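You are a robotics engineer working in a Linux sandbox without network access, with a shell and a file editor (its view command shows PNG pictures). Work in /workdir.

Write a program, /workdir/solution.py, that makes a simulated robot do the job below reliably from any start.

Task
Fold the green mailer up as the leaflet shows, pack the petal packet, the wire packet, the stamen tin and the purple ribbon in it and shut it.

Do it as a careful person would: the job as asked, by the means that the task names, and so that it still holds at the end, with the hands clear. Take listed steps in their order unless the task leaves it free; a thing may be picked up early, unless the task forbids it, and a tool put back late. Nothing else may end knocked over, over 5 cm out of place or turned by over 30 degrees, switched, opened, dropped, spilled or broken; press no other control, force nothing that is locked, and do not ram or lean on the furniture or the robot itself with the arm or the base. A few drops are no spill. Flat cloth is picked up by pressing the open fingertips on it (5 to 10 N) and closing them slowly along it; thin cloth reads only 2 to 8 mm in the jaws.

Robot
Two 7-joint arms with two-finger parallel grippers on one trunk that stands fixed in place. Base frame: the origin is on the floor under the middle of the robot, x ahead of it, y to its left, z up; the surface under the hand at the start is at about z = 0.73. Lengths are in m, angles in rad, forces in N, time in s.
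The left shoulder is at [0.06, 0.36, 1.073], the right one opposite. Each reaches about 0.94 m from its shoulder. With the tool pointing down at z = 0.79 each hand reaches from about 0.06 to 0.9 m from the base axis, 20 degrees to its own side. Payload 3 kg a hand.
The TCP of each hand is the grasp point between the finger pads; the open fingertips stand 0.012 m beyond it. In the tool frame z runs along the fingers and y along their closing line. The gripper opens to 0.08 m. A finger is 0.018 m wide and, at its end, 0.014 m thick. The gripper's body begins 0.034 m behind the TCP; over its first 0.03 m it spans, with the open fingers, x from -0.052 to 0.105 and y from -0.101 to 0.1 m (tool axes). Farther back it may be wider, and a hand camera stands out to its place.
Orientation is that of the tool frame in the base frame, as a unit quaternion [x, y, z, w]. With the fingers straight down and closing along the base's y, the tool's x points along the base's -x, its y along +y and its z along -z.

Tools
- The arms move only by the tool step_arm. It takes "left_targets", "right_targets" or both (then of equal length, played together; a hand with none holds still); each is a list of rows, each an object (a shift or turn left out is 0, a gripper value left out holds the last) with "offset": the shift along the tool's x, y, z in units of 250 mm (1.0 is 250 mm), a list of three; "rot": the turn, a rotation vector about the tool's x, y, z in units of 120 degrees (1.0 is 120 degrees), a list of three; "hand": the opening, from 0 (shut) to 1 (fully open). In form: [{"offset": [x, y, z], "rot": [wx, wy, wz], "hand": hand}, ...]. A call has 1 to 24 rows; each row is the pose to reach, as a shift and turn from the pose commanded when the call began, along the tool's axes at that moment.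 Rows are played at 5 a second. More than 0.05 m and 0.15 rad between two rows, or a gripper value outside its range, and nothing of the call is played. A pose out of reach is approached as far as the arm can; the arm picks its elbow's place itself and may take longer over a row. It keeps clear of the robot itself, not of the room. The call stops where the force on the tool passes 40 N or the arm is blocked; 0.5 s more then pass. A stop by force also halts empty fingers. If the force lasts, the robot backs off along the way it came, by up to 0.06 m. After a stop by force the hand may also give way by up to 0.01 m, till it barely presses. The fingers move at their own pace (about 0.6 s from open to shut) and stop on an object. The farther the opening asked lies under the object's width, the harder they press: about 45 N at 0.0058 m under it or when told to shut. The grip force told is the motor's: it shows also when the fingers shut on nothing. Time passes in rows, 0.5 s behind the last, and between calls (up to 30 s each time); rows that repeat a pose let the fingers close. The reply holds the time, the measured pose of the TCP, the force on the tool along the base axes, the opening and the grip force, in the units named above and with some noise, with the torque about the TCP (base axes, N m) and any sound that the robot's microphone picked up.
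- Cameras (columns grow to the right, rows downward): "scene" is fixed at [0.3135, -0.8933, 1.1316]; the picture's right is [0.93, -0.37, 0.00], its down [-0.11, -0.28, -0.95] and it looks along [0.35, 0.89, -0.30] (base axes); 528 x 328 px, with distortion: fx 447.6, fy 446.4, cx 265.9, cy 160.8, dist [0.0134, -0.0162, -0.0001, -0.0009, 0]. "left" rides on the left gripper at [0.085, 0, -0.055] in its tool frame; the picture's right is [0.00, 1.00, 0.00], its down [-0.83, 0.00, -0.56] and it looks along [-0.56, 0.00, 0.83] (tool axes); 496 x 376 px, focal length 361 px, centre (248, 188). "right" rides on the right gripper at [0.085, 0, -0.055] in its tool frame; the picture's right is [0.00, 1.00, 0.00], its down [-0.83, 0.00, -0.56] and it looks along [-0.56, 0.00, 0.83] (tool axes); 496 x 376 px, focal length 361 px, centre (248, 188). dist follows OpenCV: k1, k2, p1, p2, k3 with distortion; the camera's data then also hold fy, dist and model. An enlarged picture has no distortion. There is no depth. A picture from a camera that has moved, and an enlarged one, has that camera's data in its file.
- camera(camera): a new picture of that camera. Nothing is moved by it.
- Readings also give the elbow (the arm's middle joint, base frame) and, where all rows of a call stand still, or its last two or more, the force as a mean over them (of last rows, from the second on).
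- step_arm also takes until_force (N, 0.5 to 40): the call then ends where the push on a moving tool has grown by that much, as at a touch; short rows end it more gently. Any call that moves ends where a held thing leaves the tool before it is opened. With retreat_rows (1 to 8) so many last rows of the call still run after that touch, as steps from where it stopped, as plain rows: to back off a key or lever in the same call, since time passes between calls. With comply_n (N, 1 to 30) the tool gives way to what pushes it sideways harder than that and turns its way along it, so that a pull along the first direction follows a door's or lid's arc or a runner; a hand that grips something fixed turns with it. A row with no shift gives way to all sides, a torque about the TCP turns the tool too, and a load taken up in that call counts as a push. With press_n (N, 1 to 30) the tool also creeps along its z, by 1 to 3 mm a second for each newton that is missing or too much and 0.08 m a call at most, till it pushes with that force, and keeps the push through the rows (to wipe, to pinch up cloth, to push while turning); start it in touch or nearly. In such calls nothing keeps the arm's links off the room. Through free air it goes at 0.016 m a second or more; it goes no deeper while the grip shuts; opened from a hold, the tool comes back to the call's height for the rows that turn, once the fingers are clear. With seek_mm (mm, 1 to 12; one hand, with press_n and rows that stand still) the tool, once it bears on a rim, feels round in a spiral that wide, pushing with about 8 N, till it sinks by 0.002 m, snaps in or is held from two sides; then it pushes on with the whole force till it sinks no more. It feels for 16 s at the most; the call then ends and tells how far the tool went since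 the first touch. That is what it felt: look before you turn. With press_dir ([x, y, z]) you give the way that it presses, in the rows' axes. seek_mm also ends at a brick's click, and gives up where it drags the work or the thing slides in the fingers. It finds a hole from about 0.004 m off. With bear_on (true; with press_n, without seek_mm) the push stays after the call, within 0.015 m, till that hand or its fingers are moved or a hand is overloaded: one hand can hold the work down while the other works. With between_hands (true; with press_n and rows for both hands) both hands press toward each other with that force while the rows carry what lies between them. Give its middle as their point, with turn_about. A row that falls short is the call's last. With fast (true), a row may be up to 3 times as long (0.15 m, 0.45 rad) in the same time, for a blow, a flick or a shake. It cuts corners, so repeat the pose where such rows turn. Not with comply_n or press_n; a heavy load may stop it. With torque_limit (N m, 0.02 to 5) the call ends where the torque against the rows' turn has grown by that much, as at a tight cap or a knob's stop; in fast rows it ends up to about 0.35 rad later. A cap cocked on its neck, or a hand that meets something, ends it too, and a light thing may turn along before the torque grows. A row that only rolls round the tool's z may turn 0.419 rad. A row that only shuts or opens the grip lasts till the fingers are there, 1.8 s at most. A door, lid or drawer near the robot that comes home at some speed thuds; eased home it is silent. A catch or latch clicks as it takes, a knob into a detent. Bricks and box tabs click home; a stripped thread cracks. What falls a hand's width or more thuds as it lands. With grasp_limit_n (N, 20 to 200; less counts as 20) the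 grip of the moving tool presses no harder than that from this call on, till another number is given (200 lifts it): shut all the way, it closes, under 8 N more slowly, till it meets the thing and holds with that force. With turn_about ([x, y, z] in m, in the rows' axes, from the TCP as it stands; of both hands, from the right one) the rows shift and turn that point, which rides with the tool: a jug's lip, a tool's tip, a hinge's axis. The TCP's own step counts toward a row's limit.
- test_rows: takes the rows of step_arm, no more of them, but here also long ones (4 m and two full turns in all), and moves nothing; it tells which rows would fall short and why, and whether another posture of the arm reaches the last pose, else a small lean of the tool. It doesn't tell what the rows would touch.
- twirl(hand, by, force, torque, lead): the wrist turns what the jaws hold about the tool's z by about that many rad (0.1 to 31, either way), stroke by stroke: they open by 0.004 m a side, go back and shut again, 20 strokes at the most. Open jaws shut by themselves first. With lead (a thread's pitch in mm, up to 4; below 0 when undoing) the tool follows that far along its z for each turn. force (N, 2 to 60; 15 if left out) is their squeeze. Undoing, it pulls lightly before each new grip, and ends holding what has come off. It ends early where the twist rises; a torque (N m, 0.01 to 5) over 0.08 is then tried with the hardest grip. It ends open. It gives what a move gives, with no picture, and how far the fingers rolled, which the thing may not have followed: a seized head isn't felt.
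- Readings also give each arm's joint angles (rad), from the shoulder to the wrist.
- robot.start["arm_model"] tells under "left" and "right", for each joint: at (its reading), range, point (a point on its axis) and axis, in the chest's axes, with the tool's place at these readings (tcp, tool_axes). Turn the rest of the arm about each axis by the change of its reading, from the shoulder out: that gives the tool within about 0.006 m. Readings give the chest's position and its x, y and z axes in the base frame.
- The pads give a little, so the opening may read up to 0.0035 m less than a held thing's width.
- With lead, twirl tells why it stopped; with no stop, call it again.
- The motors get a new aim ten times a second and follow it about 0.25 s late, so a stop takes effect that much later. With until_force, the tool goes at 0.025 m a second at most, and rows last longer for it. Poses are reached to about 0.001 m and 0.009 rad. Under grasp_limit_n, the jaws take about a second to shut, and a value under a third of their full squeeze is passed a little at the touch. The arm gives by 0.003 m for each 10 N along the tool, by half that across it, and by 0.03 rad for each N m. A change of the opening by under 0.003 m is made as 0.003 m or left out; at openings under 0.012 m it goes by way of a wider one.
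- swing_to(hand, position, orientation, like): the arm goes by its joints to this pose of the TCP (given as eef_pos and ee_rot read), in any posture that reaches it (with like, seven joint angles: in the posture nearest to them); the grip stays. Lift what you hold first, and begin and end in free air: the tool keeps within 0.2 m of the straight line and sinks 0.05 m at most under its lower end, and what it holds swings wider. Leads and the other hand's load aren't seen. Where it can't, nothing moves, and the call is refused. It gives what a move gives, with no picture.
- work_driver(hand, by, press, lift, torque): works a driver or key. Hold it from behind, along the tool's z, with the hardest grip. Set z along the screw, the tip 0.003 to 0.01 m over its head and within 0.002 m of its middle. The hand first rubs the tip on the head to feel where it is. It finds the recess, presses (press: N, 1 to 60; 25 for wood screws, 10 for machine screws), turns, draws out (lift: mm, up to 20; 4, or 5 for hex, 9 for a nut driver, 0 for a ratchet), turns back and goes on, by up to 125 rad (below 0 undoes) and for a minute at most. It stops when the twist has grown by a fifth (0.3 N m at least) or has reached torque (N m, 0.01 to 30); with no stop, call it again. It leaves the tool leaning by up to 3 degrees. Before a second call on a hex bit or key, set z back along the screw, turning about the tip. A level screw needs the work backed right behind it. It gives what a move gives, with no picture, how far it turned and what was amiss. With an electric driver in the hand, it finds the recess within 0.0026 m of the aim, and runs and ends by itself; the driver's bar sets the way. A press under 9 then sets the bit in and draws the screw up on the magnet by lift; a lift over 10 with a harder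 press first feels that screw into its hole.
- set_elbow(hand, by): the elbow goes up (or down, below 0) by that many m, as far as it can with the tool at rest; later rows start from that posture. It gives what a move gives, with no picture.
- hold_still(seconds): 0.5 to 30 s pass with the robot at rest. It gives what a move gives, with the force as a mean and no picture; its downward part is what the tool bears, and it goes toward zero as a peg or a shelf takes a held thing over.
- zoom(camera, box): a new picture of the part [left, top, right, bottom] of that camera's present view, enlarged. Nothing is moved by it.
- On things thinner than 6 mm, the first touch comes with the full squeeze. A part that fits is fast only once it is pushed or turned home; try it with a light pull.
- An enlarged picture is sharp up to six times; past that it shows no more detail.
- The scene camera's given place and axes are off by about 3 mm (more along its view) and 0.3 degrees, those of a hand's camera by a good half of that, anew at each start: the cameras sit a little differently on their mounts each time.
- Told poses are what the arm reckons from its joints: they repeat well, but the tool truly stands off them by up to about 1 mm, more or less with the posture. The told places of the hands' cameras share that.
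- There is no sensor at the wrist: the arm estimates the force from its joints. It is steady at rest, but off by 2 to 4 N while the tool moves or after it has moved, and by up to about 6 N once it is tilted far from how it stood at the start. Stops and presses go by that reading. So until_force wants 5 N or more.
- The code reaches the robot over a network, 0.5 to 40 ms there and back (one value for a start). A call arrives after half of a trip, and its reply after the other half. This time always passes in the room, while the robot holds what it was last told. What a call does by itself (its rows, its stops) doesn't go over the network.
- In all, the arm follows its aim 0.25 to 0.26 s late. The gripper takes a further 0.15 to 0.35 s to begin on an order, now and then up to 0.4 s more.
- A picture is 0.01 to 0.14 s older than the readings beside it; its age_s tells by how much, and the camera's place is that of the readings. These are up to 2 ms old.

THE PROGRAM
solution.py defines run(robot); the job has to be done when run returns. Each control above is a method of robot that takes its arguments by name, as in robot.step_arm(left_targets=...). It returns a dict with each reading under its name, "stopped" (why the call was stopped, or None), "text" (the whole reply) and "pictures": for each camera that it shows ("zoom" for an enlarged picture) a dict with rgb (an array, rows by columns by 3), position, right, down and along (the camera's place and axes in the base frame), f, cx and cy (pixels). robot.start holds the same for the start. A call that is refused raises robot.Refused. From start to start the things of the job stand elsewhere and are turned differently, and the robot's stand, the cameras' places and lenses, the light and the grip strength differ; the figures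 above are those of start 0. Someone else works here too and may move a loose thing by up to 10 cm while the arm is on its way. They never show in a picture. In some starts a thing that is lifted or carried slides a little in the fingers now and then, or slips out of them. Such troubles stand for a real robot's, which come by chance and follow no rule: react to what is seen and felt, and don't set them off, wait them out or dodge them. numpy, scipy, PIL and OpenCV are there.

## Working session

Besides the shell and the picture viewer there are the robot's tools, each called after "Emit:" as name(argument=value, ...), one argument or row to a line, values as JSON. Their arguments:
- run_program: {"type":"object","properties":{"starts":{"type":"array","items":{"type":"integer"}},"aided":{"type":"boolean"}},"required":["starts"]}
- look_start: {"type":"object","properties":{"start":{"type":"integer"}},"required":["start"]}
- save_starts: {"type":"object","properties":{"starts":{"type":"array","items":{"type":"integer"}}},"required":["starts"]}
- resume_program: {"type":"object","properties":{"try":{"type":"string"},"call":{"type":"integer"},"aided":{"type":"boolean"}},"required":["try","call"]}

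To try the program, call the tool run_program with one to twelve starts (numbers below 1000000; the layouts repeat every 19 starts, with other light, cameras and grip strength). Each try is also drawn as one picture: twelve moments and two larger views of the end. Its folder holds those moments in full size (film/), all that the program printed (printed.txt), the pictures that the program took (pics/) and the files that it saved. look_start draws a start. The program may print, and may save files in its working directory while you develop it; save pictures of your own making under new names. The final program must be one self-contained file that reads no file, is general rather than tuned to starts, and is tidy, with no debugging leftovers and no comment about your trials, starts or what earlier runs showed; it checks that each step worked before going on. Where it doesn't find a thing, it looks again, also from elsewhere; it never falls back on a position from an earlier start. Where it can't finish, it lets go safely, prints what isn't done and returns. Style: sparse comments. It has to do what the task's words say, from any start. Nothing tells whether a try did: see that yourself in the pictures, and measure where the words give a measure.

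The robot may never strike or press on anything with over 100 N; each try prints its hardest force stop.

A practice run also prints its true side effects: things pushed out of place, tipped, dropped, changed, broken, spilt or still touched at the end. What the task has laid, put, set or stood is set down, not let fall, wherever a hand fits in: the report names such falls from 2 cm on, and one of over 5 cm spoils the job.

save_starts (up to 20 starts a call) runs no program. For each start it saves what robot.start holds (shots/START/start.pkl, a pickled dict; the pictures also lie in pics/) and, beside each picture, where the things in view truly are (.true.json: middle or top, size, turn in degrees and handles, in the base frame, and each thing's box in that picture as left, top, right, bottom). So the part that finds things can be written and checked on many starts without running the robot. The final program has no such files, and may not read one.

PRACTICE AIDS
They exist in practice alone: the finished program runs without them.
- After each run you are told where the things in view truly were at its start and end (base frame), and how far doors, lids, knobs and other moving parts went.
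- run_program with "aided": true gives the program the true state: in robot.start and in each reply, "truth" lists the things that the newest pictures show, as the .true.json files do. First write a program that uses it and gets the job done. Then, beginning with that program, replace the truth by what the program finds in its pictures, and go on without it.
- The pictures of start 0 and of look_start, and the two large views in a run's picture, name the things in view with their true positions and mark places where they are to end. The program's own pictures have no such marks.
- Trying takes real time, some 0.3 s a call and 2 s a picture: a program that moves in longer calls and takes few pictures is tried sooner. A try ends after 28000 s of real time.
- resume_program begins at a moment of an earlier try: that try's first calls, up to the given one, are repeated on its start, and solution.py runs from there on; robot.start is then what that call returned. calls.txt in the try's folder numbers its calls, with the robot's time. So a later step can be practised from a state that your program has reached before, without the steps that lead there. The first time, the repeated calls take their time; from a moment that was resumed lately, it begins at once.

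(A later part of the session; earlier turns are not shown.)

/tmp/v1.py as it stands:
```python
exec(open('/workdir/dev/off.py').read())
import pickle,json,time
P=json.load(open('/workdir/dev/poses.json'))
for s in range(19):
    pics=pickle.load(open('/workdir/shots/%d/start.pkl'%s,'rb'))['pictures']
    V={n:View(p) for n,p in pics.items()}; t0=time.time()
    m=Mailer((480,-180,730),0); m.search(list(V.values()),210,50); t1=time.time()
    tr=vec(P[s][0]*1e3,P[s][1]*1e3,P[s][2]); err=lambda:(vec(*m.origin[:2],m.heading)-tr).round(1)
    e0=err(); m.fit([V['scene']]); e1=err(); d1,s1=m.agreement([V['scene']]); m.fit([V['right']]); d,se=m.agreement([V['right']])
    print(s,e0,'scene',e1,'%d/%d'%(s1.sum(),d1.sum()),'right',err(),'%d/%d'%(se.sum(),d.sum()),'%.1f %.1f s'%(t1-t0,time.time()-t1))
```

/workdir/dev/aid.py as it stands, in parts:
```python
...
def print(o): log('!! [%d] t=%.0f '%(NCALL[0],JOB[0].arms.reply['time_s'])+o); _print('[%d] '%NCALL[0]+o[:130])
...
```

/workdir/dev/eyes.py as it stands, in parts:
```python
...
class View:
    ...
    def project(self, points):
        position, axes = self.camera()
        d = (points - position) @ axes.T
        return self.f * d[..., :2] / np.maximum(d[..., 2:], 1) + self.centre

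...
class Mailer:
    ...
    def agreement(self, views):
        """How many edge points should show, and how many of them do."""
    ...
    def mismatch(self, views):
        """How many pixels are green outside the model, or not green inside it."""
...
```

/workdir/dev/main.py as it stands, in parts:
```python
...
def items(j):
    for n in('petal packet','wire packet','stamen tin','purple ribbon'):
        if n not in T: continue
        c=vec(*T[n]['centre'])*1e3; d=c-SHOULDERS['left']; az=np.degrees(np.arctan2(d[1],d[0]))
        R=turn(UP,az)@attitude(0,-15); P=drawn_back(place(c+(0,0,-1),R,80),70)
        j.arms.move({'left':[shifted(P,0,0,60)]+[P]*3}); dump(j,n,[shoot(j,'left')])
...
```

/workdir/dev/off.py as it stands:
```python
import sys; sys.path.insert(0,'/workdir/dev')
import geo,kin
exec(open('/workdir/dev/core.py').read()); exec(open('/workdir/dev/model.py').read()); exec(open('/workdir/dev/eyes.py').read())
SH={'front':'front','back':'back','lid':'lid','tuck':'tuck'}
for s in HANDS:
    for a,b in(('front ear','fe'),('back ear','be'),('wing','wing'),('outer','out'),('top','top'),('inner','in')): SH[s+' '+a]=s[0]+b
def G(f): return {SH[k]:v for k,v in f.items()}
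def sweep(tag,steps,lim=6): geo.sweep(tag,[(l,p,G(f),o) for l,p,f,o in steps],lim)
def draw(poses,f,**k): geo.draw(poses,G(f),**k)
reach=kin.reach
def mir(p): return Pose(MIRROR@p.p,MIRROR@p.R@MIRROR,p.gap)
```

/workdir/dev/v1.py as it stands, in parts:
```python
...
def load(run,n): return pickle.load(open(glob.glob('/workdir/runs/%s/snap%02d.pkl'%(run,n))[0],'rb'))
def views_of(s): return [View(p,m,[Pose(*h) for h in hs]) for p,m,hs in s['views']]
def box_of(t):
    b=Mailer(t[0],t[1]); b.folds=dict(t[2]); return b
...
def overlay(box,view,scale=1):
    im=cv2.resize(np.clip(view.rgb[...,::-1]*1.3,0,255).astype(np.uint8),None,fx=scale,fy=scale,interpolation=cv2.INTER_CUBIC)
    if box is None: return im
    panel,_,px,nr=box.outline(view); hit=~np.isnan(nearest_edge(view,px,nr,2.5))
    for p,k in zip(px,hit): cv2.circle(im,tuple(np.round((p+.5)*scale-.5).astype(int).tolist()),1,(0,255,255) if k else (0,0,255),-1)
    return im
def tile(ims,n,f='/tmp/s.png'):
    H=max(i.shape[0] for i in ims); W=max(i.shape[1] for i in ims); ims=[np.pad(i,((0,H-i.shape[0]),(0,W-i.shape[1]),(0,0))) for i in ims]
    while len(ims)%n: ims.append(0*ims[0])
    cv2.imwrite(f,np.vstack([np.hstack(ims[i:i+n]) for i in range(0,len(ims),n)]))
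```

```bash
cd /workdir; cat dev/flow.py; cat dev/aid.py
```

```text
class Packer(Hands):
    """The left hand fetches the things and sets them down in the tray."""

    @staticmethod
    def grasp_for(item, seen, attempt):
        """The pose at an item, and that pose from the middle of the item's top with the hand not rolled."""
        top = seen.centre + seen.size[2] / 2 * UP
        reach = (top - SHOULDERS['left'])[:2]
        bearing = np.degrees(np.arctan2(reach[1], reach[0]))
        round_one = seen.size[0] == seen.size[1]
        off = (0, 0, 45, -45)[attempt % 4] if round_one else (seen.yaw - bearing + 100) % 180 - 100
        lean = np.degrees(np.arcsin(np.clip((np.linalg.norm(reach) - 775) / 270, 0, .5)))
        c, s = cs(off)
        roll = np.clip(lean * s, -6, 6)
        pitch = np.clip((lean - roll * s) / max(c, .3), item.pitch, 24)
        tips, gap = vec(0, 0, -9 - abs(roll) / 8), seen.size[1] + (22 if attempt < 2 else 12)
        R = turn(UP, bearing + off) @ attitude(0, -pitch, roll)
        return place(top + tips, R, gap), place(tips, attitude(0, -pitch), 0)

    @staticmethod
    def berth_for(item, seen, held):
        """The pose for setting an item down: a packet on its inner edge, a round thing between the packets."""
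        _, width, height = seen.size
        X, edge = turn((1, 0, 0), -item.roll), vec(0, np.sign(item.roll) * width / 2, -height)
        sunk = max(0, 52 - height - (held.p + held.R @ vec(21, 0, -34))[2])
        offset = vec(.6 * sunk, edge[1], 5 + .5 * sunk) if item.roll else max(15, 11.5 + sunk) * UP
        return Pose(vec(*item.berth, 0) + offset + X @ (held.p - edge), X @ held.R, 0)

    def survey(self):
        """Views of the table beside the mailer, the likeliest places first."""
        for x, y in ((520, 220), (390, 220), (400, 0), (640, 40), (620, 380), (380, 440)):
            self.travel({'left': place((x, y, TABLE + 330), attitude(0), 80, (0, 0, 0))})
            self.arms.settle('left')
            yield self.view('left')

    def close_in_on(self, item, attempt):
        """Finds an item and brings the hand over it, until two sightings agree."""
        for view in self.survey():
            seen = sight(view, item)
            for _ in range(3):
                if not seen:
                    break
                above = drawn_back(self.grasp_for(item, seen, attempt)[0], 70, 80)
                self.arms.move({'left': [shifted(above, 0, 0, 60), above, above, above]})
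                before, seen = seen, sight(self.view('left'), item)
                if seen and np.linalg.norm(seen.centre - before.centre) < 20:
                    return seen
        raise Setback('it is not to be seen')

    def lower(self, pose, slack):
        """Lowers the left hand gently to a pose; a touch within the slack of it is as good."""
        try:
            self.arms.move({'left': [pose]}, 9, until_force=8)
        except Setback:
            if np.linalg.norm(self.arms.pose('left').p - pose.p) > slack:
                raise

    def carries(self, seen):
        return abs(self.arms.pose('left').gap + 1 - seen.size[1]) < 6

    def put_in(self, item, attempt):
        arms = self.arms
        seen = self.close_in_on(item, attempt)
        grasp, held = self.grasp_for(item, seen, attempt)
        arms.move({'left': [drawn_back(grasp, 25)]})
        self.lower(grasp, 4)
        if not lies_as_seen(self.view('left'), item, seen):
            raise Setback('it was moved')
        grasp = grasp._replace(gap=0)
        arms.move({'left': [arms.aim['left']._replace(gap=0)]}, grasp_limit_n=30)
        if not self.carries(seen):
            raise Setback('it is not in the jaws')
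        berth = self.berth_for(item, seen, held)
        try:
            self.carry(held, berth, seen)
        except Setback:
            if self.carries(seen):
                self.go(hold=self.over('hold', self.to_box(shifted(grasp, 0, 0, 25)), 110))
                self.lower(grasp, 30)
            raise
        loose = self.aim('hold')._replace(gap=seen.size[1] + 6)
        self.go(hold=[loose] * 3)
        self.go(hold=[drawn_back(loose, 20), shifted(drawn_back(loose, 20), -15, 0, 70),
                      place((-50, 0, 200), attitude(0), 80)], grasp_limit_n=200)

    def carry(self, held, berth, seen):
        """Keeps low over the table, and rises only to cross the wall."""
        start = self.aim('hold')
        self.go(15., hold=[shifted(start, 0, 0, 36)])
        beside = held._replace(p=vec(-30, np.clip(start.p[1], 180, 270), 44 + seen.size[2]))
        if start.p[1] > 180:
            self.go(30., hold=[beside])
        self.look(hands=['right'])
        if not self.carries(seen):
            raise Setback('it slipped out')
        height, now = 86 + seen.size[2], self.aim('hold')
        self.go(25., hold=[now._replace(p=vec(now.p[0], min(now.p[1], 180), height)),
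                           held._replace(p=vec(berth.p[0] - 12, berth.p[1], height)), shifted(berth, -6, 0, 45)])
        self.lower(self.to_base(berth), 22)

    def missing(self):
        """Looks down into the tray and names the things that are not in it."""
        self.travel({'left': self.to_base(place((-110, 20, 300), attitude(0), 80, CAMERA))})
        view = self.view('left')

        def inside(outline):
            middle = (view.on_level(outline, TABLE + 20).mean(0) - self.box.origin) @ self.box.axes
            return (abs(middle[:2]) < (52, 84)).all()

        return [name for name, item in ITEMS.items() if not any(map(inside, blobs(view, item)))]


class Job(Folder, Packer):
    """Each stage names its next step from what is seen, with the folds that the step should leave."""

    def get_bearings(self):
        """Finds the blank, trues up the hand cameras on it, and chooses free places for the work."""
        self.box.search([View(self.arms.call('camera', camera='scene')['pictures']['scene'])], 300, 60)
        self.look()
        x, y, _ = self.box.origin
        views, survey = [self.view(hand) for hand in HANDS], self.survey()
        spied = [next(survey), next(survey)]
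        end = ((x - 110, y, TABLE + 260), attitude(0)) if x > 500 else ((x + 190, y, TABLE + 300), attitude(180))
        for poses in ({'right': end}, {'right': ((max(x + 40, 440), y - 200, TABLE + 260), attitude(90)),
                                       'left': ((max(x - 60, 400), y + 200, TABLE + 260), attitude(-50))}):
            self.travel({hand: place(*pose, 80, (0, 0, 0)) for hand, pose in poses.items()})
            views += [self.view(hand) for hand in poses]
        self.box.fit(views + spied, mounts=list(self.mounts.values()))
        self.look()
        R, t = self.box.frames()
        xs = (np.einsum('nij,nj->ni', R[RIM_PANEL], RIM_POINT) + t[RIM_PANEL])[:, 0]
        nearest = min((seen.centre[1] for view in spied for item in ITEMS.values() if (seen := sight(view, item))),
                      default=0)
        self.tray_place = vec(max(512, xs.min() + 85), np.clip(nearest - 315, -260, -220), TABLE)
        self.crease_place = vec(min(self.tray_place[0], xs.max() - 283), np.clip(min(y - 10, nearest - 315), -250, -200), TABLE)

    def work_through(self, stage):
        tries = Counter()
        while step := stage():
            name, stroke, expected = step
            tries[name] += 1
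            if tries[name] > (12 if stroke == self.pinch_up_front else 4):
                raise Setback('could not ' + name)
            try:
                stroke()
                self.check_hold()
                self.look(expected)
            except Setback as setback:
                print('trying to %s: %s' % (name, setback))
                self.back_off()
                self.look(expected)

    def walls(self):
        front, back = self.box.folds['front'], self.box.folds['back']
        if front < 11:
            return 'lift the front wall', self.pinch_up_front, {'front': 14}
        if front < (50 if back < 35 else 72) and back < 65:
            return 'fold the front wall', self.overfold_front, {'front': 78}
        if back < 35:
            return 'crease the back wall', lambda: self.crease_back(self.crease_place), {'back': 52, 'front': 32}
        if back < 91:
            ears = {side + ' back ear': -40 for side in HANDS}
            return 'fold the back wall', self.overfold_back, {'back': 97, 'front': 67, **ears}

    def take_hold(self):
        self.grip_front(np.clip(self.box.folds['front'] + 15, 60, 88))
        if np.linalg.norm(self.box.origin - self.tray_place) > 12 or abs(self.box.heading) > 4:
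            self.shift_box(self.tray_place)
        self.go(hold=[self.on_front_wall(88)])

    def side_wall(self):
        folds, side = self.box.folds, self.side
        if folds[side + ' outer'] > 85 and self.arms.clicks:
            return None
        if not self.hold:
            return 'hold the tray', self.take_hold, {'front': 88, 'back': folds['back']}
        for ear, stroke in ((side + ' back ear', self.fold_back_ear), (side + ' front ear', self.fold_front_ear)):
            if folds[ear] < 78 and folds[side + ' outer'] < 28:
                return 'fold the ' + ear, stroke, {ear: 88}
        return 'lock the %s side' % side, self.lock_side, {side + ' outer': 89.5}

    def fold_tray(self):
        self.get_bearings()
        self.work_through(self.walls)
        for self.side in ('right', 'left'):
            self.arms.clicks = 0
            self.work_through(self.side_wall)
            self.let_go()
            self.look()

    def pack(self):
        self.side, tries, missing = 'right', Counter(), list(ITEMS)
        while missing:
            name = min(missing, key=lambda n: tries[n] // 4)
            if tries[name] >= 8:
                raise Setback('could not pack the ' + ' and the '.join(missing))
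            try:
                self.put_in(ITEMS[name], tries[name])
            except Setback as setback:
                print('trying to pack the %s: %s' % (name, setback))
                self.back_off()
                self.look()
            tries[name] += 1
            missing = self.missing()
        self.look()

    def change_hold(self, hold):
        """The right hand takes the front wall for the left one's strokes, or the left hand steadies the box."""
        if self.hold:
            self.let_go(24)
        elif hold == 'front':
            self.side = 'left'
            self.grip_front(89, 24, v=36, lean=41)
        else:
            self.side = 'right'
            self.steady_box()

    def lid(self):
        folds = self.box.folds
        if folds['lid'] < 20 and folds['tuck'] < 30:
            hold, step = 'front', ('fold the tuck flap', self.fold_tuck, {'tuck': 52, 'lid': 3})
        elif folds['lid'] < 20 and folds['left wing'] < 85:
            hold, step = 'front', ('fold the left wing', self.fold_wing, {'left wing': 94})
        elif folds['lid'] < 20 and folds['right wing'] < 85:
            hold, step = 'side', ('fold the right wing', self.fold_wing, {'right wing': 94})
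        elif folds['lid'] < 86:
            hold, step = 'side', ('close the lid', self.close_lid, {'lid': 90, 'tuck': 90})
        else:
            return None
        return step if self.hold == hold else ('hold the box to ' + step[0], lambda: self.change_hold(hold), {})

    def shut(self):
        self.work_through(self.lid)


def run(robot):
    job = Job(robot)
    stages = {'folding the tray': job.fold_tray, 'packing': job.pack, 'shutting the lid': job.shut}
    for done, stage in enumerate(stages.values()):
        try:
            stage()
        except (Setback, robot.Refused) as setback:
            job.back_off()
            print('Stopped (%s). Not done: %s.' % (setback, ', '.join(list(stages)[done:])))
            return
    print('The mailer is folded, packed and shut.')
import pickle
TRUE={'front':'front wall','back':'back wall','lid':'lid','tuck':'tuck flap'}
for _s in HANDS:
    for _a,_b in(('front ear','front ear'),('back ear','back ear'),('wing','lid wing'),('outer','outer wall'),('top','wall top'),('inner','inner wall')): TRUE[_s+' '+_a]=_s+' '+_b
PIV={'front':(-56.5,0),'back':(56.5,0),'lid':(114.5,0),'tuck':(224,0)}
for _s,_g in zip(HANDS,(1,-1)):
    for _n,_p in(('front ear',(-86.2,92.5)),('back ear',(86.3,92.5)),('wing',(167.9,84.5)),('outer',(0,96)),('top',(0,154)),('inner',(0,160.5))): PIV[_s+' '+_n]=(_p[0],_p[1]*_g)
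T={}; NCALL=[0]
_call=Arms.call
def _aided(self,control,**k):
    if NCALL[0]>900 or self.reply['time_s']>1400: raise RuntimeError('dev budget')
    r=_call(self,control,**k); NCALL[0]+=1
    if r.get('truth') is not None:
        for t in T.values(): t['live']=False
        for t in r['truth']: T[t['name'].replace('green mailer ','')]=dict(t,live=True)
    return r
Arms.call=_aided
def true_folds(): return {n:T[m]['now'] for n,m in TRUE.items() if m in T}
def chain(n): return n=='floor' or (T.get(TRUE[n],{}).get('live') and chain(PANELS[n].parent))
def true_pose():
    f=true_folds(); a=[(0,0)]; b=[T['green mailer']['centre'][:2]]
    for n,m in TRUE.items():
        if chain(n):
            a.append(on_panel(n,f,*PIV[n])[0][:2]); b.append(T[m]['pivot'][:2])
    a=np.array(a,float); b=np.array(b)*1e3; h=(T['green mailer']['yaw']+180)%180-90
    if len(a)>2:
        x=(a-a.mean(0))@[1,1j]; y=(b-b.mean(0))@[1,1j]; h1=np.degrees(np.angle((y*x.conj()).sum())); h=float(np.clip(h1,h-.5,h+.5))
    return b.mean(0)-turn(UP,h)[:2,:2]@a.mean(0),h
SEEN={}
def log(o,show=False):
    open('log.txt','a').write(o+'\n')
    if show or VERBOSE: _print(o)
VERBOSE=False
def say(job,tag):
    r=job.arms.reply; o='[%d] %s t=%.0f'%(NCALL[0],tag,r['time_s'])
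    for h in HANDS:
        if job.arms.aim[h].p[2]<TABLE+240:
            o+=' %s%s'%(h[0].upper(),(job.box.axes.T@job.arms.force(h)).round().astype(int).tolist())
            e=job.arms.pose(h).p-job.arms.aim[h].p; a=np.degrees(Rotation.from_matrix(job.arms.pose(h).R@job.arms.aim[h].R.T).magnitude())
            if np.linalg.norm(job.arms.force(h))<5 and (np.linalg.norm(e)>1.5 or a>.7): o+='e(%.1f,%.1f,%.1f|%.1f)'%(*e,a)
            if r[h+'_finger_force']>2: o+='w%.1f/%dN'%(r[h+'_gripper_width']*1e3,r[h+'_finger_force'])
    if 'green mailer' in T:
        c,h=true_pose(); d=job.box.axes.T[:2,:2]@(c-job.box.origin[:2])
        o+=' off(%.1f,%.1f,%.1f)%s '%(*d,h-job.box.heading,' tilt%d'%T['green mailer']['tilt'] if T['green mailer']['tilt'] else '')
        o+=' '.join('%s=%.0f'%(''.join(w[0] for w in n.split()) if ' ' in n else n,a) for n,a in true_folds().items() if T[TRUE[n]]['live'] and abs(a-SEEN.get(n,0))>=1.5 and not SEEN.update({n:a}))
    f=true_folds()
    if tag.strip() in('seat_tabs','press') and f.get(job.side+' inner',0)>30:
        a=np.cumsum([f[job.side+' '+k] for k in('outer','top','inner')]); o+=' TAB %.1f/%.1f/%.1f w%.1f'%(96+cs(a)[0]@(58,6.5,59.5),a[0],a[1]-a[0],job.where('work').gap)
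    log(o.replace(', ',','))
def heard(job): pass
STD=('time_s','left_','right_','left joints','right joints','chest ')
_call2=Arms.call
def _odd(self,control,**k):
    r=_call2(self,control,**k)
    if control=='step_arm':
        for h in HANDS:
            q=self.joints(h)
            if abs(q[4])>1.0 and h+'_targets' in k: log('    twisted '+h+str(q.round(1).tolist()))
    if control not in('camera','zoom'):
        for l in r.get('text','').split('\n'):
            if l.strip() and not l.startswith(STD+('stops so far',)): log('    > %d %s'%(NCALL[0],l[:190]))
    return r
Arms.call=_odd
def would(job,tag,**ways):
    t={}
    for role,way in ways.items():
        h=job.hand(role); p,R,_=job.arms.aim[h]
        t[h+'_targets']=[{'offset':(R.T@(r.p-p)/250).tolist(),'rot':(np.degrees(Rotation.from_matrix(R.T@r.R).as_rotvec())/120).tolist(),'hand':float(r.gap/80)} for r in map(job.to_base,way)]
    _print('would',tag,job.arms.robot.test_rows(**t)['text'][:330].replace('\n',' '))
JOB=[]
_move=Arms.move
def _logged(self,ways,*a,**k):
    import sys
    f=sys._getframe(1); names=[]
    while f and len(names)<2:
        if f.f_code.co_name not in('go','_logged','<lambda>'): names.append(f.f_code.co_name)
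        f=f.f_back
    try: _move(self,ways,*a,**k)
    finally:
        if JOB and names[0] not in('stand_by','travel'): say(JOB[0],'  '+names[0])
        elif JOB: log('    q '+' '.join(h[0]+str(self.joints(h).round(1).tolist()).replace(' ','')+'e(%.1f,%.1f,%.1f|%.2f)'%(*(self.pose(h).p-self.aim[h].p),np.degrees(Rotation.from_matrix(self.pose(h).R@self.aim[h].R.T).magnitude())) for h in ways))
Arms.move=_logged
NS=[0]
def dump(job,tag,views,**k):
    NS[0]+=1; c,h=true_pose() if 'green mailer' in T else (None,None)
    pickle.dump(dict(tag=tag,views=[v.raw for v in views],pose=(c,h),folds=true_folds(),live={n:T[m]['live'] for n,m in TRUE.items() if m in T},
        things={n:t for n,t in T.items() if n in ITEMS},**k),open('snap%02d.pkl'%NS[0],'wb'))
def short(n): return ''.join(w[0] for w in n.split()) if ' ' in n else n
_vi=View.__init__
def _lvi(self,picture,mount=None,hands=()):
    _vi(self,picture,mount,hands); self.raw=(picture,self.mount.copy(),[tuple(h) for h in hands])
View.__init__=_lvi
_ji=Hands.__init__
def _lji(self,robot):
    _ji(self,robot); JOB.append(self)
Hands.__init__=_lji
_ref=Mailer.refound
def _lref(self,views,doubtful):
    b=_ref(self,views,doubtful); dump(JOB[0],'look',views,prior=(self.origin.copy(),self.heading,dict(self.folds)),doubtful=list(doubtful),got=b and (b.origin.copy(),b.heading,dict(b.folds)))
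    o='[%d] LOOK %02d '%(NCALL[0],NS[0])
    if b is None: o+='LOST'
    else:
        o+='%d/%d (%.0f,%.0f,%.1f) '%(*b.agreement(views)[::-1],*b.origin[:2],b.heading)+' '.join('%s=%.0f'%(short(n),a) for n,a in b.folds.items() if n in doubtful[:4] or abs(a-self.folds[n])>4)
        if 'green mailer' in T:
            c,h=true_pose(); f=true_folds(); o+=' err(%.1f,%.1f,%.1f) '%(*(b.axes.T[:2,:2]@(b.origin[:2]-c)),b.heading-h)+' '.join('%s:%.0f/%.0f'%(short(n),b.folds[n],a) for n,a in f.items() if T[TRUE[n]]['live'] and abs(a-b.folds[n])>4)
    log(o); return b
Mailer.refound=_lref
_sight=sight
def sight(view,item):
    g=_sight(view,item); n=[k for k in ITEMS if ITEMS[k] is item][0]; dump(JOB[0],n,[view])
    log('[%d] SIGHT %02d %s '%(NCALL[0],NS[0],n)+('None' if g is None else '%s yaw %.0f m%.1f h%d'%(g.centre.round().tolist(),g.yaw,g.misfit,g.size[2])+(' err%s'%(g.centre-vec(*T[n]['centre'])*1e3).round(1).tolist() if n in T else '')))
    return g
_miss=Packer.missing
def _lmiss(self):
    m=_miss(self); o='[%d] MISSING %s'%(NCALL[0],[short(n) for n in m])
    if 'green mailer' in T:
        c,h=true_pose(); o+=' '.join(' %s%s t%d y%d'%(short(n),(turn(UP,-h)@(vec(*T[n]['centre'])*1e3-vec(*c,730))).round().astype(int).tolist(),T[n]['tilt'],T[n]['yaw']-h) for n in ITEMS if n in T and n not in m)
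    log(o); return m
Packer.missing=_lmiss
_print=print
def print(o): log('!! [%d] t=%.0f '%(NCALL[0],JOB[0].arms.reply['time_s'])+o); _print('[%d] '%NCALL[0]+o[:130])
for _n in('walls','side_wall','lid'):
    def _wrap(f):
        def g(self):
            s=f(self); log('== [%d] t=%.0f %s'%(NCALL[0],self.arms.reply['time_s'],s and s[0])); pickle.dump(state(self),open('state%03d.pkl'%NCALL[0],'wb')); return s
        return g
    setattr(Job,_n,_wrap(getattr(Job,_n)))
def state(j): return dict(box=(j.box.origin.tolist(),j.box.heading,{k:float(v) for k,v in j.box.folds.items()}),mounts={h:m.tolist() for h,m in j.mounts.items()},side=j.side,hold=j.hold,places=(j.tray_place.tolist(),j.crease_place.tolist()),aim={h:(a.p.tolist(),a.R.tolist(),float(a.gap)) for h,a in j.arms.aim.items()},sounds=j.arms.clicks,n=NCALL[0])
def restore(robot,s):
    j=Job(robot); j.box=Mailer(*s['box'][:2]); j.box.folds=s['box'][2]; j.mounts={h:vec(*m) for h,m in s['mounts'].items()}; j.side,j.hold=s['side'],s['hold']
    j.tray_place,j.crease_place=map(np.array,s['places']); j.arms.aim={h:Pose(np.array(p),np.array(R),g) for h,(p,R,g) in s['aim'].items()}; j.arms.clicks=int(bool(s['sounds'])); NCALL[0]=s['n']; return j
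_swing=Arms.swing
def _lsw(self,h,*a):
    _swing(self,h,*a); log('    swung '+h+str(self.joints(h).round(1).tolist())+'e(%.1f,%.1f,%.1f|%.2f)'%(*(self.pose(h).p-self.aim[h].p),np.degrees(Rotation.from_matrix(self.pose(h).R@self.aim[h].R.T).magnitude())))
Arms.swing=_lsw
```

```bash
cd /workdir; cat dev/v1.py; cat dev/v4.py; for s in 24 26 29 31 33 19 21 22 28; do echo "-- $s"; grep -E "^==|LOOK|close_lid" runs/081_start$s*/log.txt | tail -9 | cut -c1-210; done
```

```text
exec(open('/workdir/dev/off.py').read())
import pickle,glob,time,sys
def load(run,n): return pickle.load(open(glob.glob('/workdir/runs/%s/snap%02d.pkl'%(run,n))[0],'rb'))
def views_of(s): return [View(p,m,[Pose(*h) for h in hs]) for p,m,hs in s['views']]
def box_of(t):
    b=Mailer(t[0],t[1]); b.folds=dict(t[2]); return b
def true_box(s):
    b=Mailer((*s['pose'][0],TABLE),s['pose'][1]); b.folds.update(s['folds']); return b
def err(box,s):
    c,h=s['pose']; d=turn(UP,-h)[:2,:2]@(box.origin[:2]-c); return '(%.1f,%.1f,%.2f)'%(*d,box.heading-h)
def overlay(box,view,scale=1):
    im=cv2.resize(np.clip(view.rgb[...,::-1]*1.3,0,255).astype(np.uint8),None,fx=scale,fy=scale,interpolation=cv2.INTER_CUBIC)
    if box is None: return im
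    panel,_,px,nr=box.outline(view); hit=~np.isnan(nearest_edge(view,px,nr,2.5))
    for p,k in zip(px,hit): cv2.circle(im,tuple(np.round((p+.5)*scale-.5).astype(int).tolist()),1,(0,255,255) if k else (0,0,255),-1)
    return im
def tile(ims,n,f='/tmp/s.png'):
    H=max(i.shape[0] for i in ims); W=max(i.shape[1] for i in ims); ims=[np.pad(i,((0,H-i.shape[0]),(0,W-i.shape[1]),(0,0))) for i in ims]
    while len(ims)%n: ims.append(0*ims[0])
    cv2.imwrite(f,np.vstack([np.hstack(ims[i:i+n]) for i in range(0,len(ims),n)]))
# replay all looks of some runs: v4.py GLOB [GLOB...]
exec(open('/workdir/dev/v1.py').read())
from multiprocessing import Pool
def short(n): return ''.join(w[0] for w in n.split()) if ' ' in n else n
def one(f):
    s=pickle.load(open(f,'rb'))
    if s['tag']!='look' or s['pose'][0] is None: return
    v=views_of(s); p=box_of(s['prior']); t0=time.time(); b=p.refound(v,s['doubtful']); tag=f.split('/')[-2]+':'+f.split('snap')[1][:-4]
    if b is None: return tag+' LOST',time.time()-t0
    bad=['%s:%.0f/%.0f'%(short(n),b.folds[n],a) for n,a in s['folds'].items() if s['live'][n] and abs(a-b.folds[n])>7]
    e=eval(err(b,s))
    return (tag+' '+str(e)+' '+' '.join(bad) if bad or max(map(abs,e[:2]))>3 or abs(e[2])>1 else ''),time.time()-t0
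if __name__=='__main__':
    fs=sorted(f for g in sys.argv[1:] for f in glob.glob('/workdir/runs/%s*/snap*.pkl'%g))
    cv2.setNumThreads(1); r=[x for x in Pool(8).map(one,fs,1) if x]
    print(len(r),'looks, mean %.2f s'%np.mean([t for _,t in r])); print('\n'.join(x for x,_ in r if x))
-- 24
[433]   close_lid t=780 L[1,-1,24] R[0,-3,1] off(0.5,-5.1,0.6) tilt1 
[434]   close_lid t=784 L[2,-1,23] R[1,-2,2]e(-0.5,-1.4,0.7|0.4)w49.3/3N off(0.6,-5.6,0.6) lid=70 tuck=106
[435]   close_lid t=785 L[2,-1,24] R[-1,-1,-1]e(-0.7,-1.1,-1.0|0.2) off(0.5,-5.4,0.4) lid=72 tuck=102
[436]   close_lid t=787 L[2,-1,24] R[-1,0,3] off(0.6,-5.4,0.5) lid=90 tuck=90
[438]   close_lid t=797 L[1,0,24] R[-1,-1,2]e(-1.4,-0.6,-1.0|0.2) off(0.5,-5.4,0.4) 
[444] LOOK 59 221/259 (506,-213,-0.2) lid=84 tuck=90 err(-1.9,1.5,0.1) lw:104/96 lt:88/95 li:92/85
== [444] t=807 hold the box to close the lid
[451] LOOK 60 86/90 (506,-211,-0.5)  err(-1.2,4.4,-0.1) lw:104/96 lt:88/94 li:92/86
== [451] t=819 None
-- 26
[362]   close_lid t=677 L[1,0,27] R[0,1,0] off(-1.9,-2.6,0.2) back=90
[363]   close_lid t=682 L[1,0,26] R[-1,-2,2]e(-0.4,-1.6,1.0|0.2)w48.4/3N off(-1.8,-2.7,0.0) lid=69 tuck=110
[364]   close_lid t=683 L[0,0,26] R[1,1,-4] off(-1.8,-2.7,0.0) tuck=103
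[365]   close_lid t=685 L[1,0,26] R[1,0,0]e(1.1,-0.5,1.1|0.2) off(-1.6,-2.7,0.1) lid=90 tuck=90
[367]   close_lid t=695 L[1,-1,26] R[0,0,-3] off(-1.8,-2.7,0.0) 
[373] LOOK 51 248/267 (514,-218,-0.1) lid=85 tuck=90 err(1.0,0.7,0.2) lt:88/93 li:92/86
== [373] t=706 hold the box to close the lid
[380] LOOK 52 87/91 (515,-216,-0.2)  err(1.5,2.4,0.2) lt:88/94 li:92/86
== [380] t=717 None
-- 29
[406]   close_lid t=726 L[-3,1,24] R[-1,-1,0] off(-0.4,-1.2,0.3) 
[407]   close_lid t=730 L[-3,2,25] R[1,0,4]e(-1.5,-0.3,0.7|0.5)w49.2/3N off(-0.3,-1.1,0.3) lid=70 tuck=107
[408]   close_lid t=731 L[-3,1,24] R[3,-2,4] off(-0.3,-1.1,0.2) tuck=103
[409]   close_lid t=733 L[-3,1,25] R[1,-1,3] off(-0.4,-1.2,0.2) lid=89 tuck=90 lw=91 li=85
[411]   close_lid t=743 L[-3,1,24] R[-1,0,0] off(-0.4,-1.4,0.2) rt=87
[417] LOOK 53 251/265 (508,-260,-0.5) lid=85 tuck=90 err(0.2,-0.2,-0.0) lt:88/95 li:92/85
== [417] t=752 hold the box to close the lid
[423] LOOK 54 87/91 (509,-259,-0.6)  err(0.4,1.1,-0.1) lt:88/94 li:92/86
== [423] t=763 None
-- 31
[354]   close_lid t=654 L[1,3,25] R[2,0,0] off(-0.8,-1.8,0.2) 
[355]   close_lid t=658 L[1,4,25] R[2,0,2]w48.5/2N off(-0.8,-1.9,0.3) lid=69 tuck=109
[356]   close_lid t=659 L[2,4,25] R[4,1,-2] off(-0.8,-1.9,0.3) tuck=103
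[357]   close_lid t=661 L[1,3,25] R[2,0,3]e(0.9,-0.4,1.5|0.2) off(-0.7,-1.9,0.3) lid=89 tuck=90
[359]   close_lid t=671 L[2,3,24] R[1,0,-2] off(-0.8,-1.9,0.3) 
[365] LOOK 52 259/271 (512,-228,0.3) lid=85 tuck=90 err(0.4,0.6,-0.2) lt:88/93 li:92/86
== [365] t=681 hold the box to close the lid
[372] LOOK 53 87/90 (512,-227,0.5)  err(0.3,1.8,0.2) lt:88/94 li:92/86
== [372] t=693 None
-- 33
[362]   close_lid t=680 L[1,3,21] R[-1,0,0]e(0.1,-1.5,0.1|0.2) off(-1.4,-1.1,0.6) lid=2
[363]   close_lid t=684 L[2,2,21] R[-1,-1,3]e(0.1,-1.3,1.1|0.3)w48.8/3N off(-1.3,-1.2,0.7) lid=69 tuck=110
[364]   close_lid t=685 L[1,3,22] R[0,0,-1] off(-1.3,-1.2,0.7) lid=72 tuck=102
[365]   close_lid t=687 L[1,2,22] R[1,0,3]e(0.6,-1.2,0.9|0.2) off(-1.4,-1.1,0.6) lid=90 tuck=90
[367]   close_lid t=698 L[2,2,21] R[1,-1,1] off(-1.2,-1.2,0.7) 
[373] LOOK 46 255/269 (514,-237,-0.3) lid=85 tuck=90 err(0.5,0.4,0.0) lt:88/95 li:92/85
== [373] t=707 hold the box to close the lid
[380] LOOK 47 88/91 (515,-236,-0.6)  err(1.5,1.1,-0.3) lt:88/94 li:92/86
== [380] t=719 None
-- 19
[334] LOOK 48 79/84 (521,-215,-7.4) rw=94 err(1.1,0.6,-0.5) lt:88/94 li:92/86
== [334] t=634 close the lid
[335]   close_lid t=637 L[-1,-2,24] R[0,-2,0] off(-1.2,-0.4,0.2) 
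[336]   close_lid t=641 L[-2,-2,25] R[1,-6,5]w47.9/3N off(-1.0,-0.6,0.2) lid=69 tuck=110
[337]   close_lid t=643 L[-1,-1,25] R[0,-2,0] off(-1.0,-0.6,0.2) lid=72 tuck=102
[338]   close_lid t=645 L[-1,-1,25] R[-1,-2,4]e(0.5,-1.6,1.5|0.6) off(-1.0,-0.4,0.2) lid=89 tuck=90
[340]   close_lid t=656 L[-1,-2,25] R[-1,-2,0] off(-1.0,-0.5,0.3) 
[346] LOOK 49 272/283 (520,-215,-7.0) lid=90 tuck=90 err(-0.2,-0.5,0.2) lt:88/94 li:92/86
== [346] t=665 None
-- 21
[349] LOOK 50 95/97 (509,-218,0.4) rw=98 err(-0.5,0.9,-0.1) lt:88/95 li:92/86
== [349] t=647 close the lid
[350]   close_lid t=650 L[4,1,21] R[-1,-2,4] off(0.5,-0.9,0.1) 
[351]   close_lid t=654 L[5,1,20] R[0,-3,5]w48.6/3N off(0.5,-1.0,0.1) lid=70 tuck=106
[352]   close_lid t=655 L[4,1,21] R[-1,-2,3] off(0.5,-0.9,0.1) lid=73 tuck=102
[353]   close_lid t=658 L[4,1,20] R[-2,-3,6] off(0.3,-1.0,-0.1) lid=89 tuck=90
[355]   close_lid t=668 L[5,1,20] R[0,-1,0] off(0.5,-1.0,0.0) 
[361] LOOK 51 293/300 (509,-219,0.5) lid=89 tuck=90 err(-0.5,0.4,-0.1) lt:88/95 li:92/85
== [361] t=678 None
-- 22
[342] LOOK 48 98/101 (536,-221,-1.1) rw=98 err(0.1,0.6,-0.1) tuck:70/51 lt:88/94 li:92/86
== [342] t=644 close the lid
[343]   close_lid t=647 L[0,-4,20] R[1,0,1] off(-0.1,-0.5,0.1) lid=3 tuck=59
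[344]   close_lid t=652 L[1,-4,19] R[0,-3,3]e(-0.5,-2.8,0.6|0.3)w48.6/4N off(0.6,-0.8,0.3) lid=70 tuck=106
[345]   close_lid t=653 L[1,-4,19] R[1,0,-1] off(0.6,-0.8,0.3) tuck=102
[346]   close_lid t=656 L[1,-3,19] R[1,1,4] off(0.8,-0.7,0.4) lid=90 tuck=90
[348]   close_lid t=666 L[2,-4,18] R[0,1,-1] off(0.7,-0.7,0.3) 
[354] LOOK 49 284/292 (537,-222,-0.7) lid=89 tuck=90 err(-0.4,-0.4,-0.1) lt:88/94 li:92/86
== [354] t=675 None
-- 28
[376] LOOK 52 99/100 (511,-217,-0.5) rw=98 err(1.0,1.8,-0.3) lt:88/94 li:92/86
== [376] t=686 close the lid
[377]   close_lid t=688 L[2,2,24] R[-3,-2,-1] off(-1.0,-1.8,0.3) 
[378]   close_lid t=692 L[1,1,25] R[-1,-3,2]w49.1/3N off(-0.9,-1.7,0.4) lid=69 tuck=108
[379]   close_lid t=694 L[1,2,25] R[-2,-1,0] off(-0.9,-1.7,0.4) lid=74 tuck=101
[380]   close_lid t=696 L[1,2,25] R[-2,0,3] off(-1.1,-1.8,0.2) lid=90 tuck=90
[382]   close_lid t=707 L[1,2,25] R[-3,-1,-2] off(-0.9,-1.7,0.3) 
[388] LOOK 53 233/245 (510,-219,-0.2) lid=89 tuck=90 err(0.8,0.2,0.1) lt:88/93 li:92/86
== [388] t=716 None
```

```bash
cd /workdir; cat > /tmp/a.py <<'E'
exec(open('/workdir/dev/v1.py').read())
ims=[]
for run,n in (('081_start24*',59),('081_start31*',52)):
    s=load(run,n); vs=views_of(s); b=box_of(s['got']); print({k:round(v) for k,v in b.folds.items()}, s['doubtful'])
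    print(s['folds'])
    for v in vs:
        im=overlay(b,v,4); c=v.project(b.origin+(0,0,40))*4
        x,y=int(c[0]),int(c[1]); ims.append(im[max(0,y-350):y+350,max(0,x-400):x+400])
    for lid in range(74,95,4):
        b.folds['lid']=lid; print(lid, round(b.mismatch(vs)), b.agreement(vs))
tile(ims,2)
E
python3 /tmp/a.py
```

```text
{'front': 90, 'back': 91, 'lid': 84, 'tuck': 90, 'left front ear': 90, 'left back ear': 90, 'left wing': 104, 'left outer': 90, 'left top': 88, 'left inner': 92, 'right front ear': 90, 'right back ear': 90, 'right wing': 98, 'right outer': 90, 'right top': 88, 'right inner': 92} ['lid', 'tuck']
{'front': 89.2, 'back': 90.3, 'lid': 90.0, 'tuck': 89.6, 'left front ear': 89.5, 'left back ear': 89.5, 'left wing': 96.0, 'left outer': 89.6, 'left top': 95.0, 'left inner': 85.0, 'right front ear': 89.5, 'right back ear': 89.5, 'right wing': 94.4, 'right outer': 89.5, 'right top': 85.7, 'right inner': 93.5}
74 18355 (256, np.int64(194))
78 17723 (255, np.int64(201))
82 17457 (256, np.int64(216))
86 17398 (270, np.int64(224))
90 17398 (305, np.int64(279))
94 17398 (251, np.int64(227))
{'front': 90, 'back': 91, 'lid': 85, 'tuck': 90, 'left front ear': 90, 'left back ear': 90, 'left wing': 96, 'left outer': 90, 'left top': 88, 'left inner': 92, 'right front ear': 90, 'right back ear': 90, 'right wing': 98, 'right outer': 90, 'right top': 88, 'right inner': 92} ['lid', 'tuck']
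{'front': 89.2, 'back': 89.8, 'lid': 89.4, 'tuck': 90.2, 'left front ear': 89.5, 'left back ear': 89.5, 'left wing': 94.5, 'left outer': 89.5, 'left top': 93.0, 'left inner': 86.2, 'right front ear': 89.5, 'right back ear': 89.5, 'right wing': 95.7, 'right outer': 89.5, 'right top': 85.4, 'right inner': 93.8}
74 12586 (256, np.int64(210))
78 11956 (256, np.int64(217))
82 11585 (259, np.int64(234))
86 11430 (272, np.int64(254))
90 11430 (307, np.int64(299))
94 11430 (263, np.int64(255))
```

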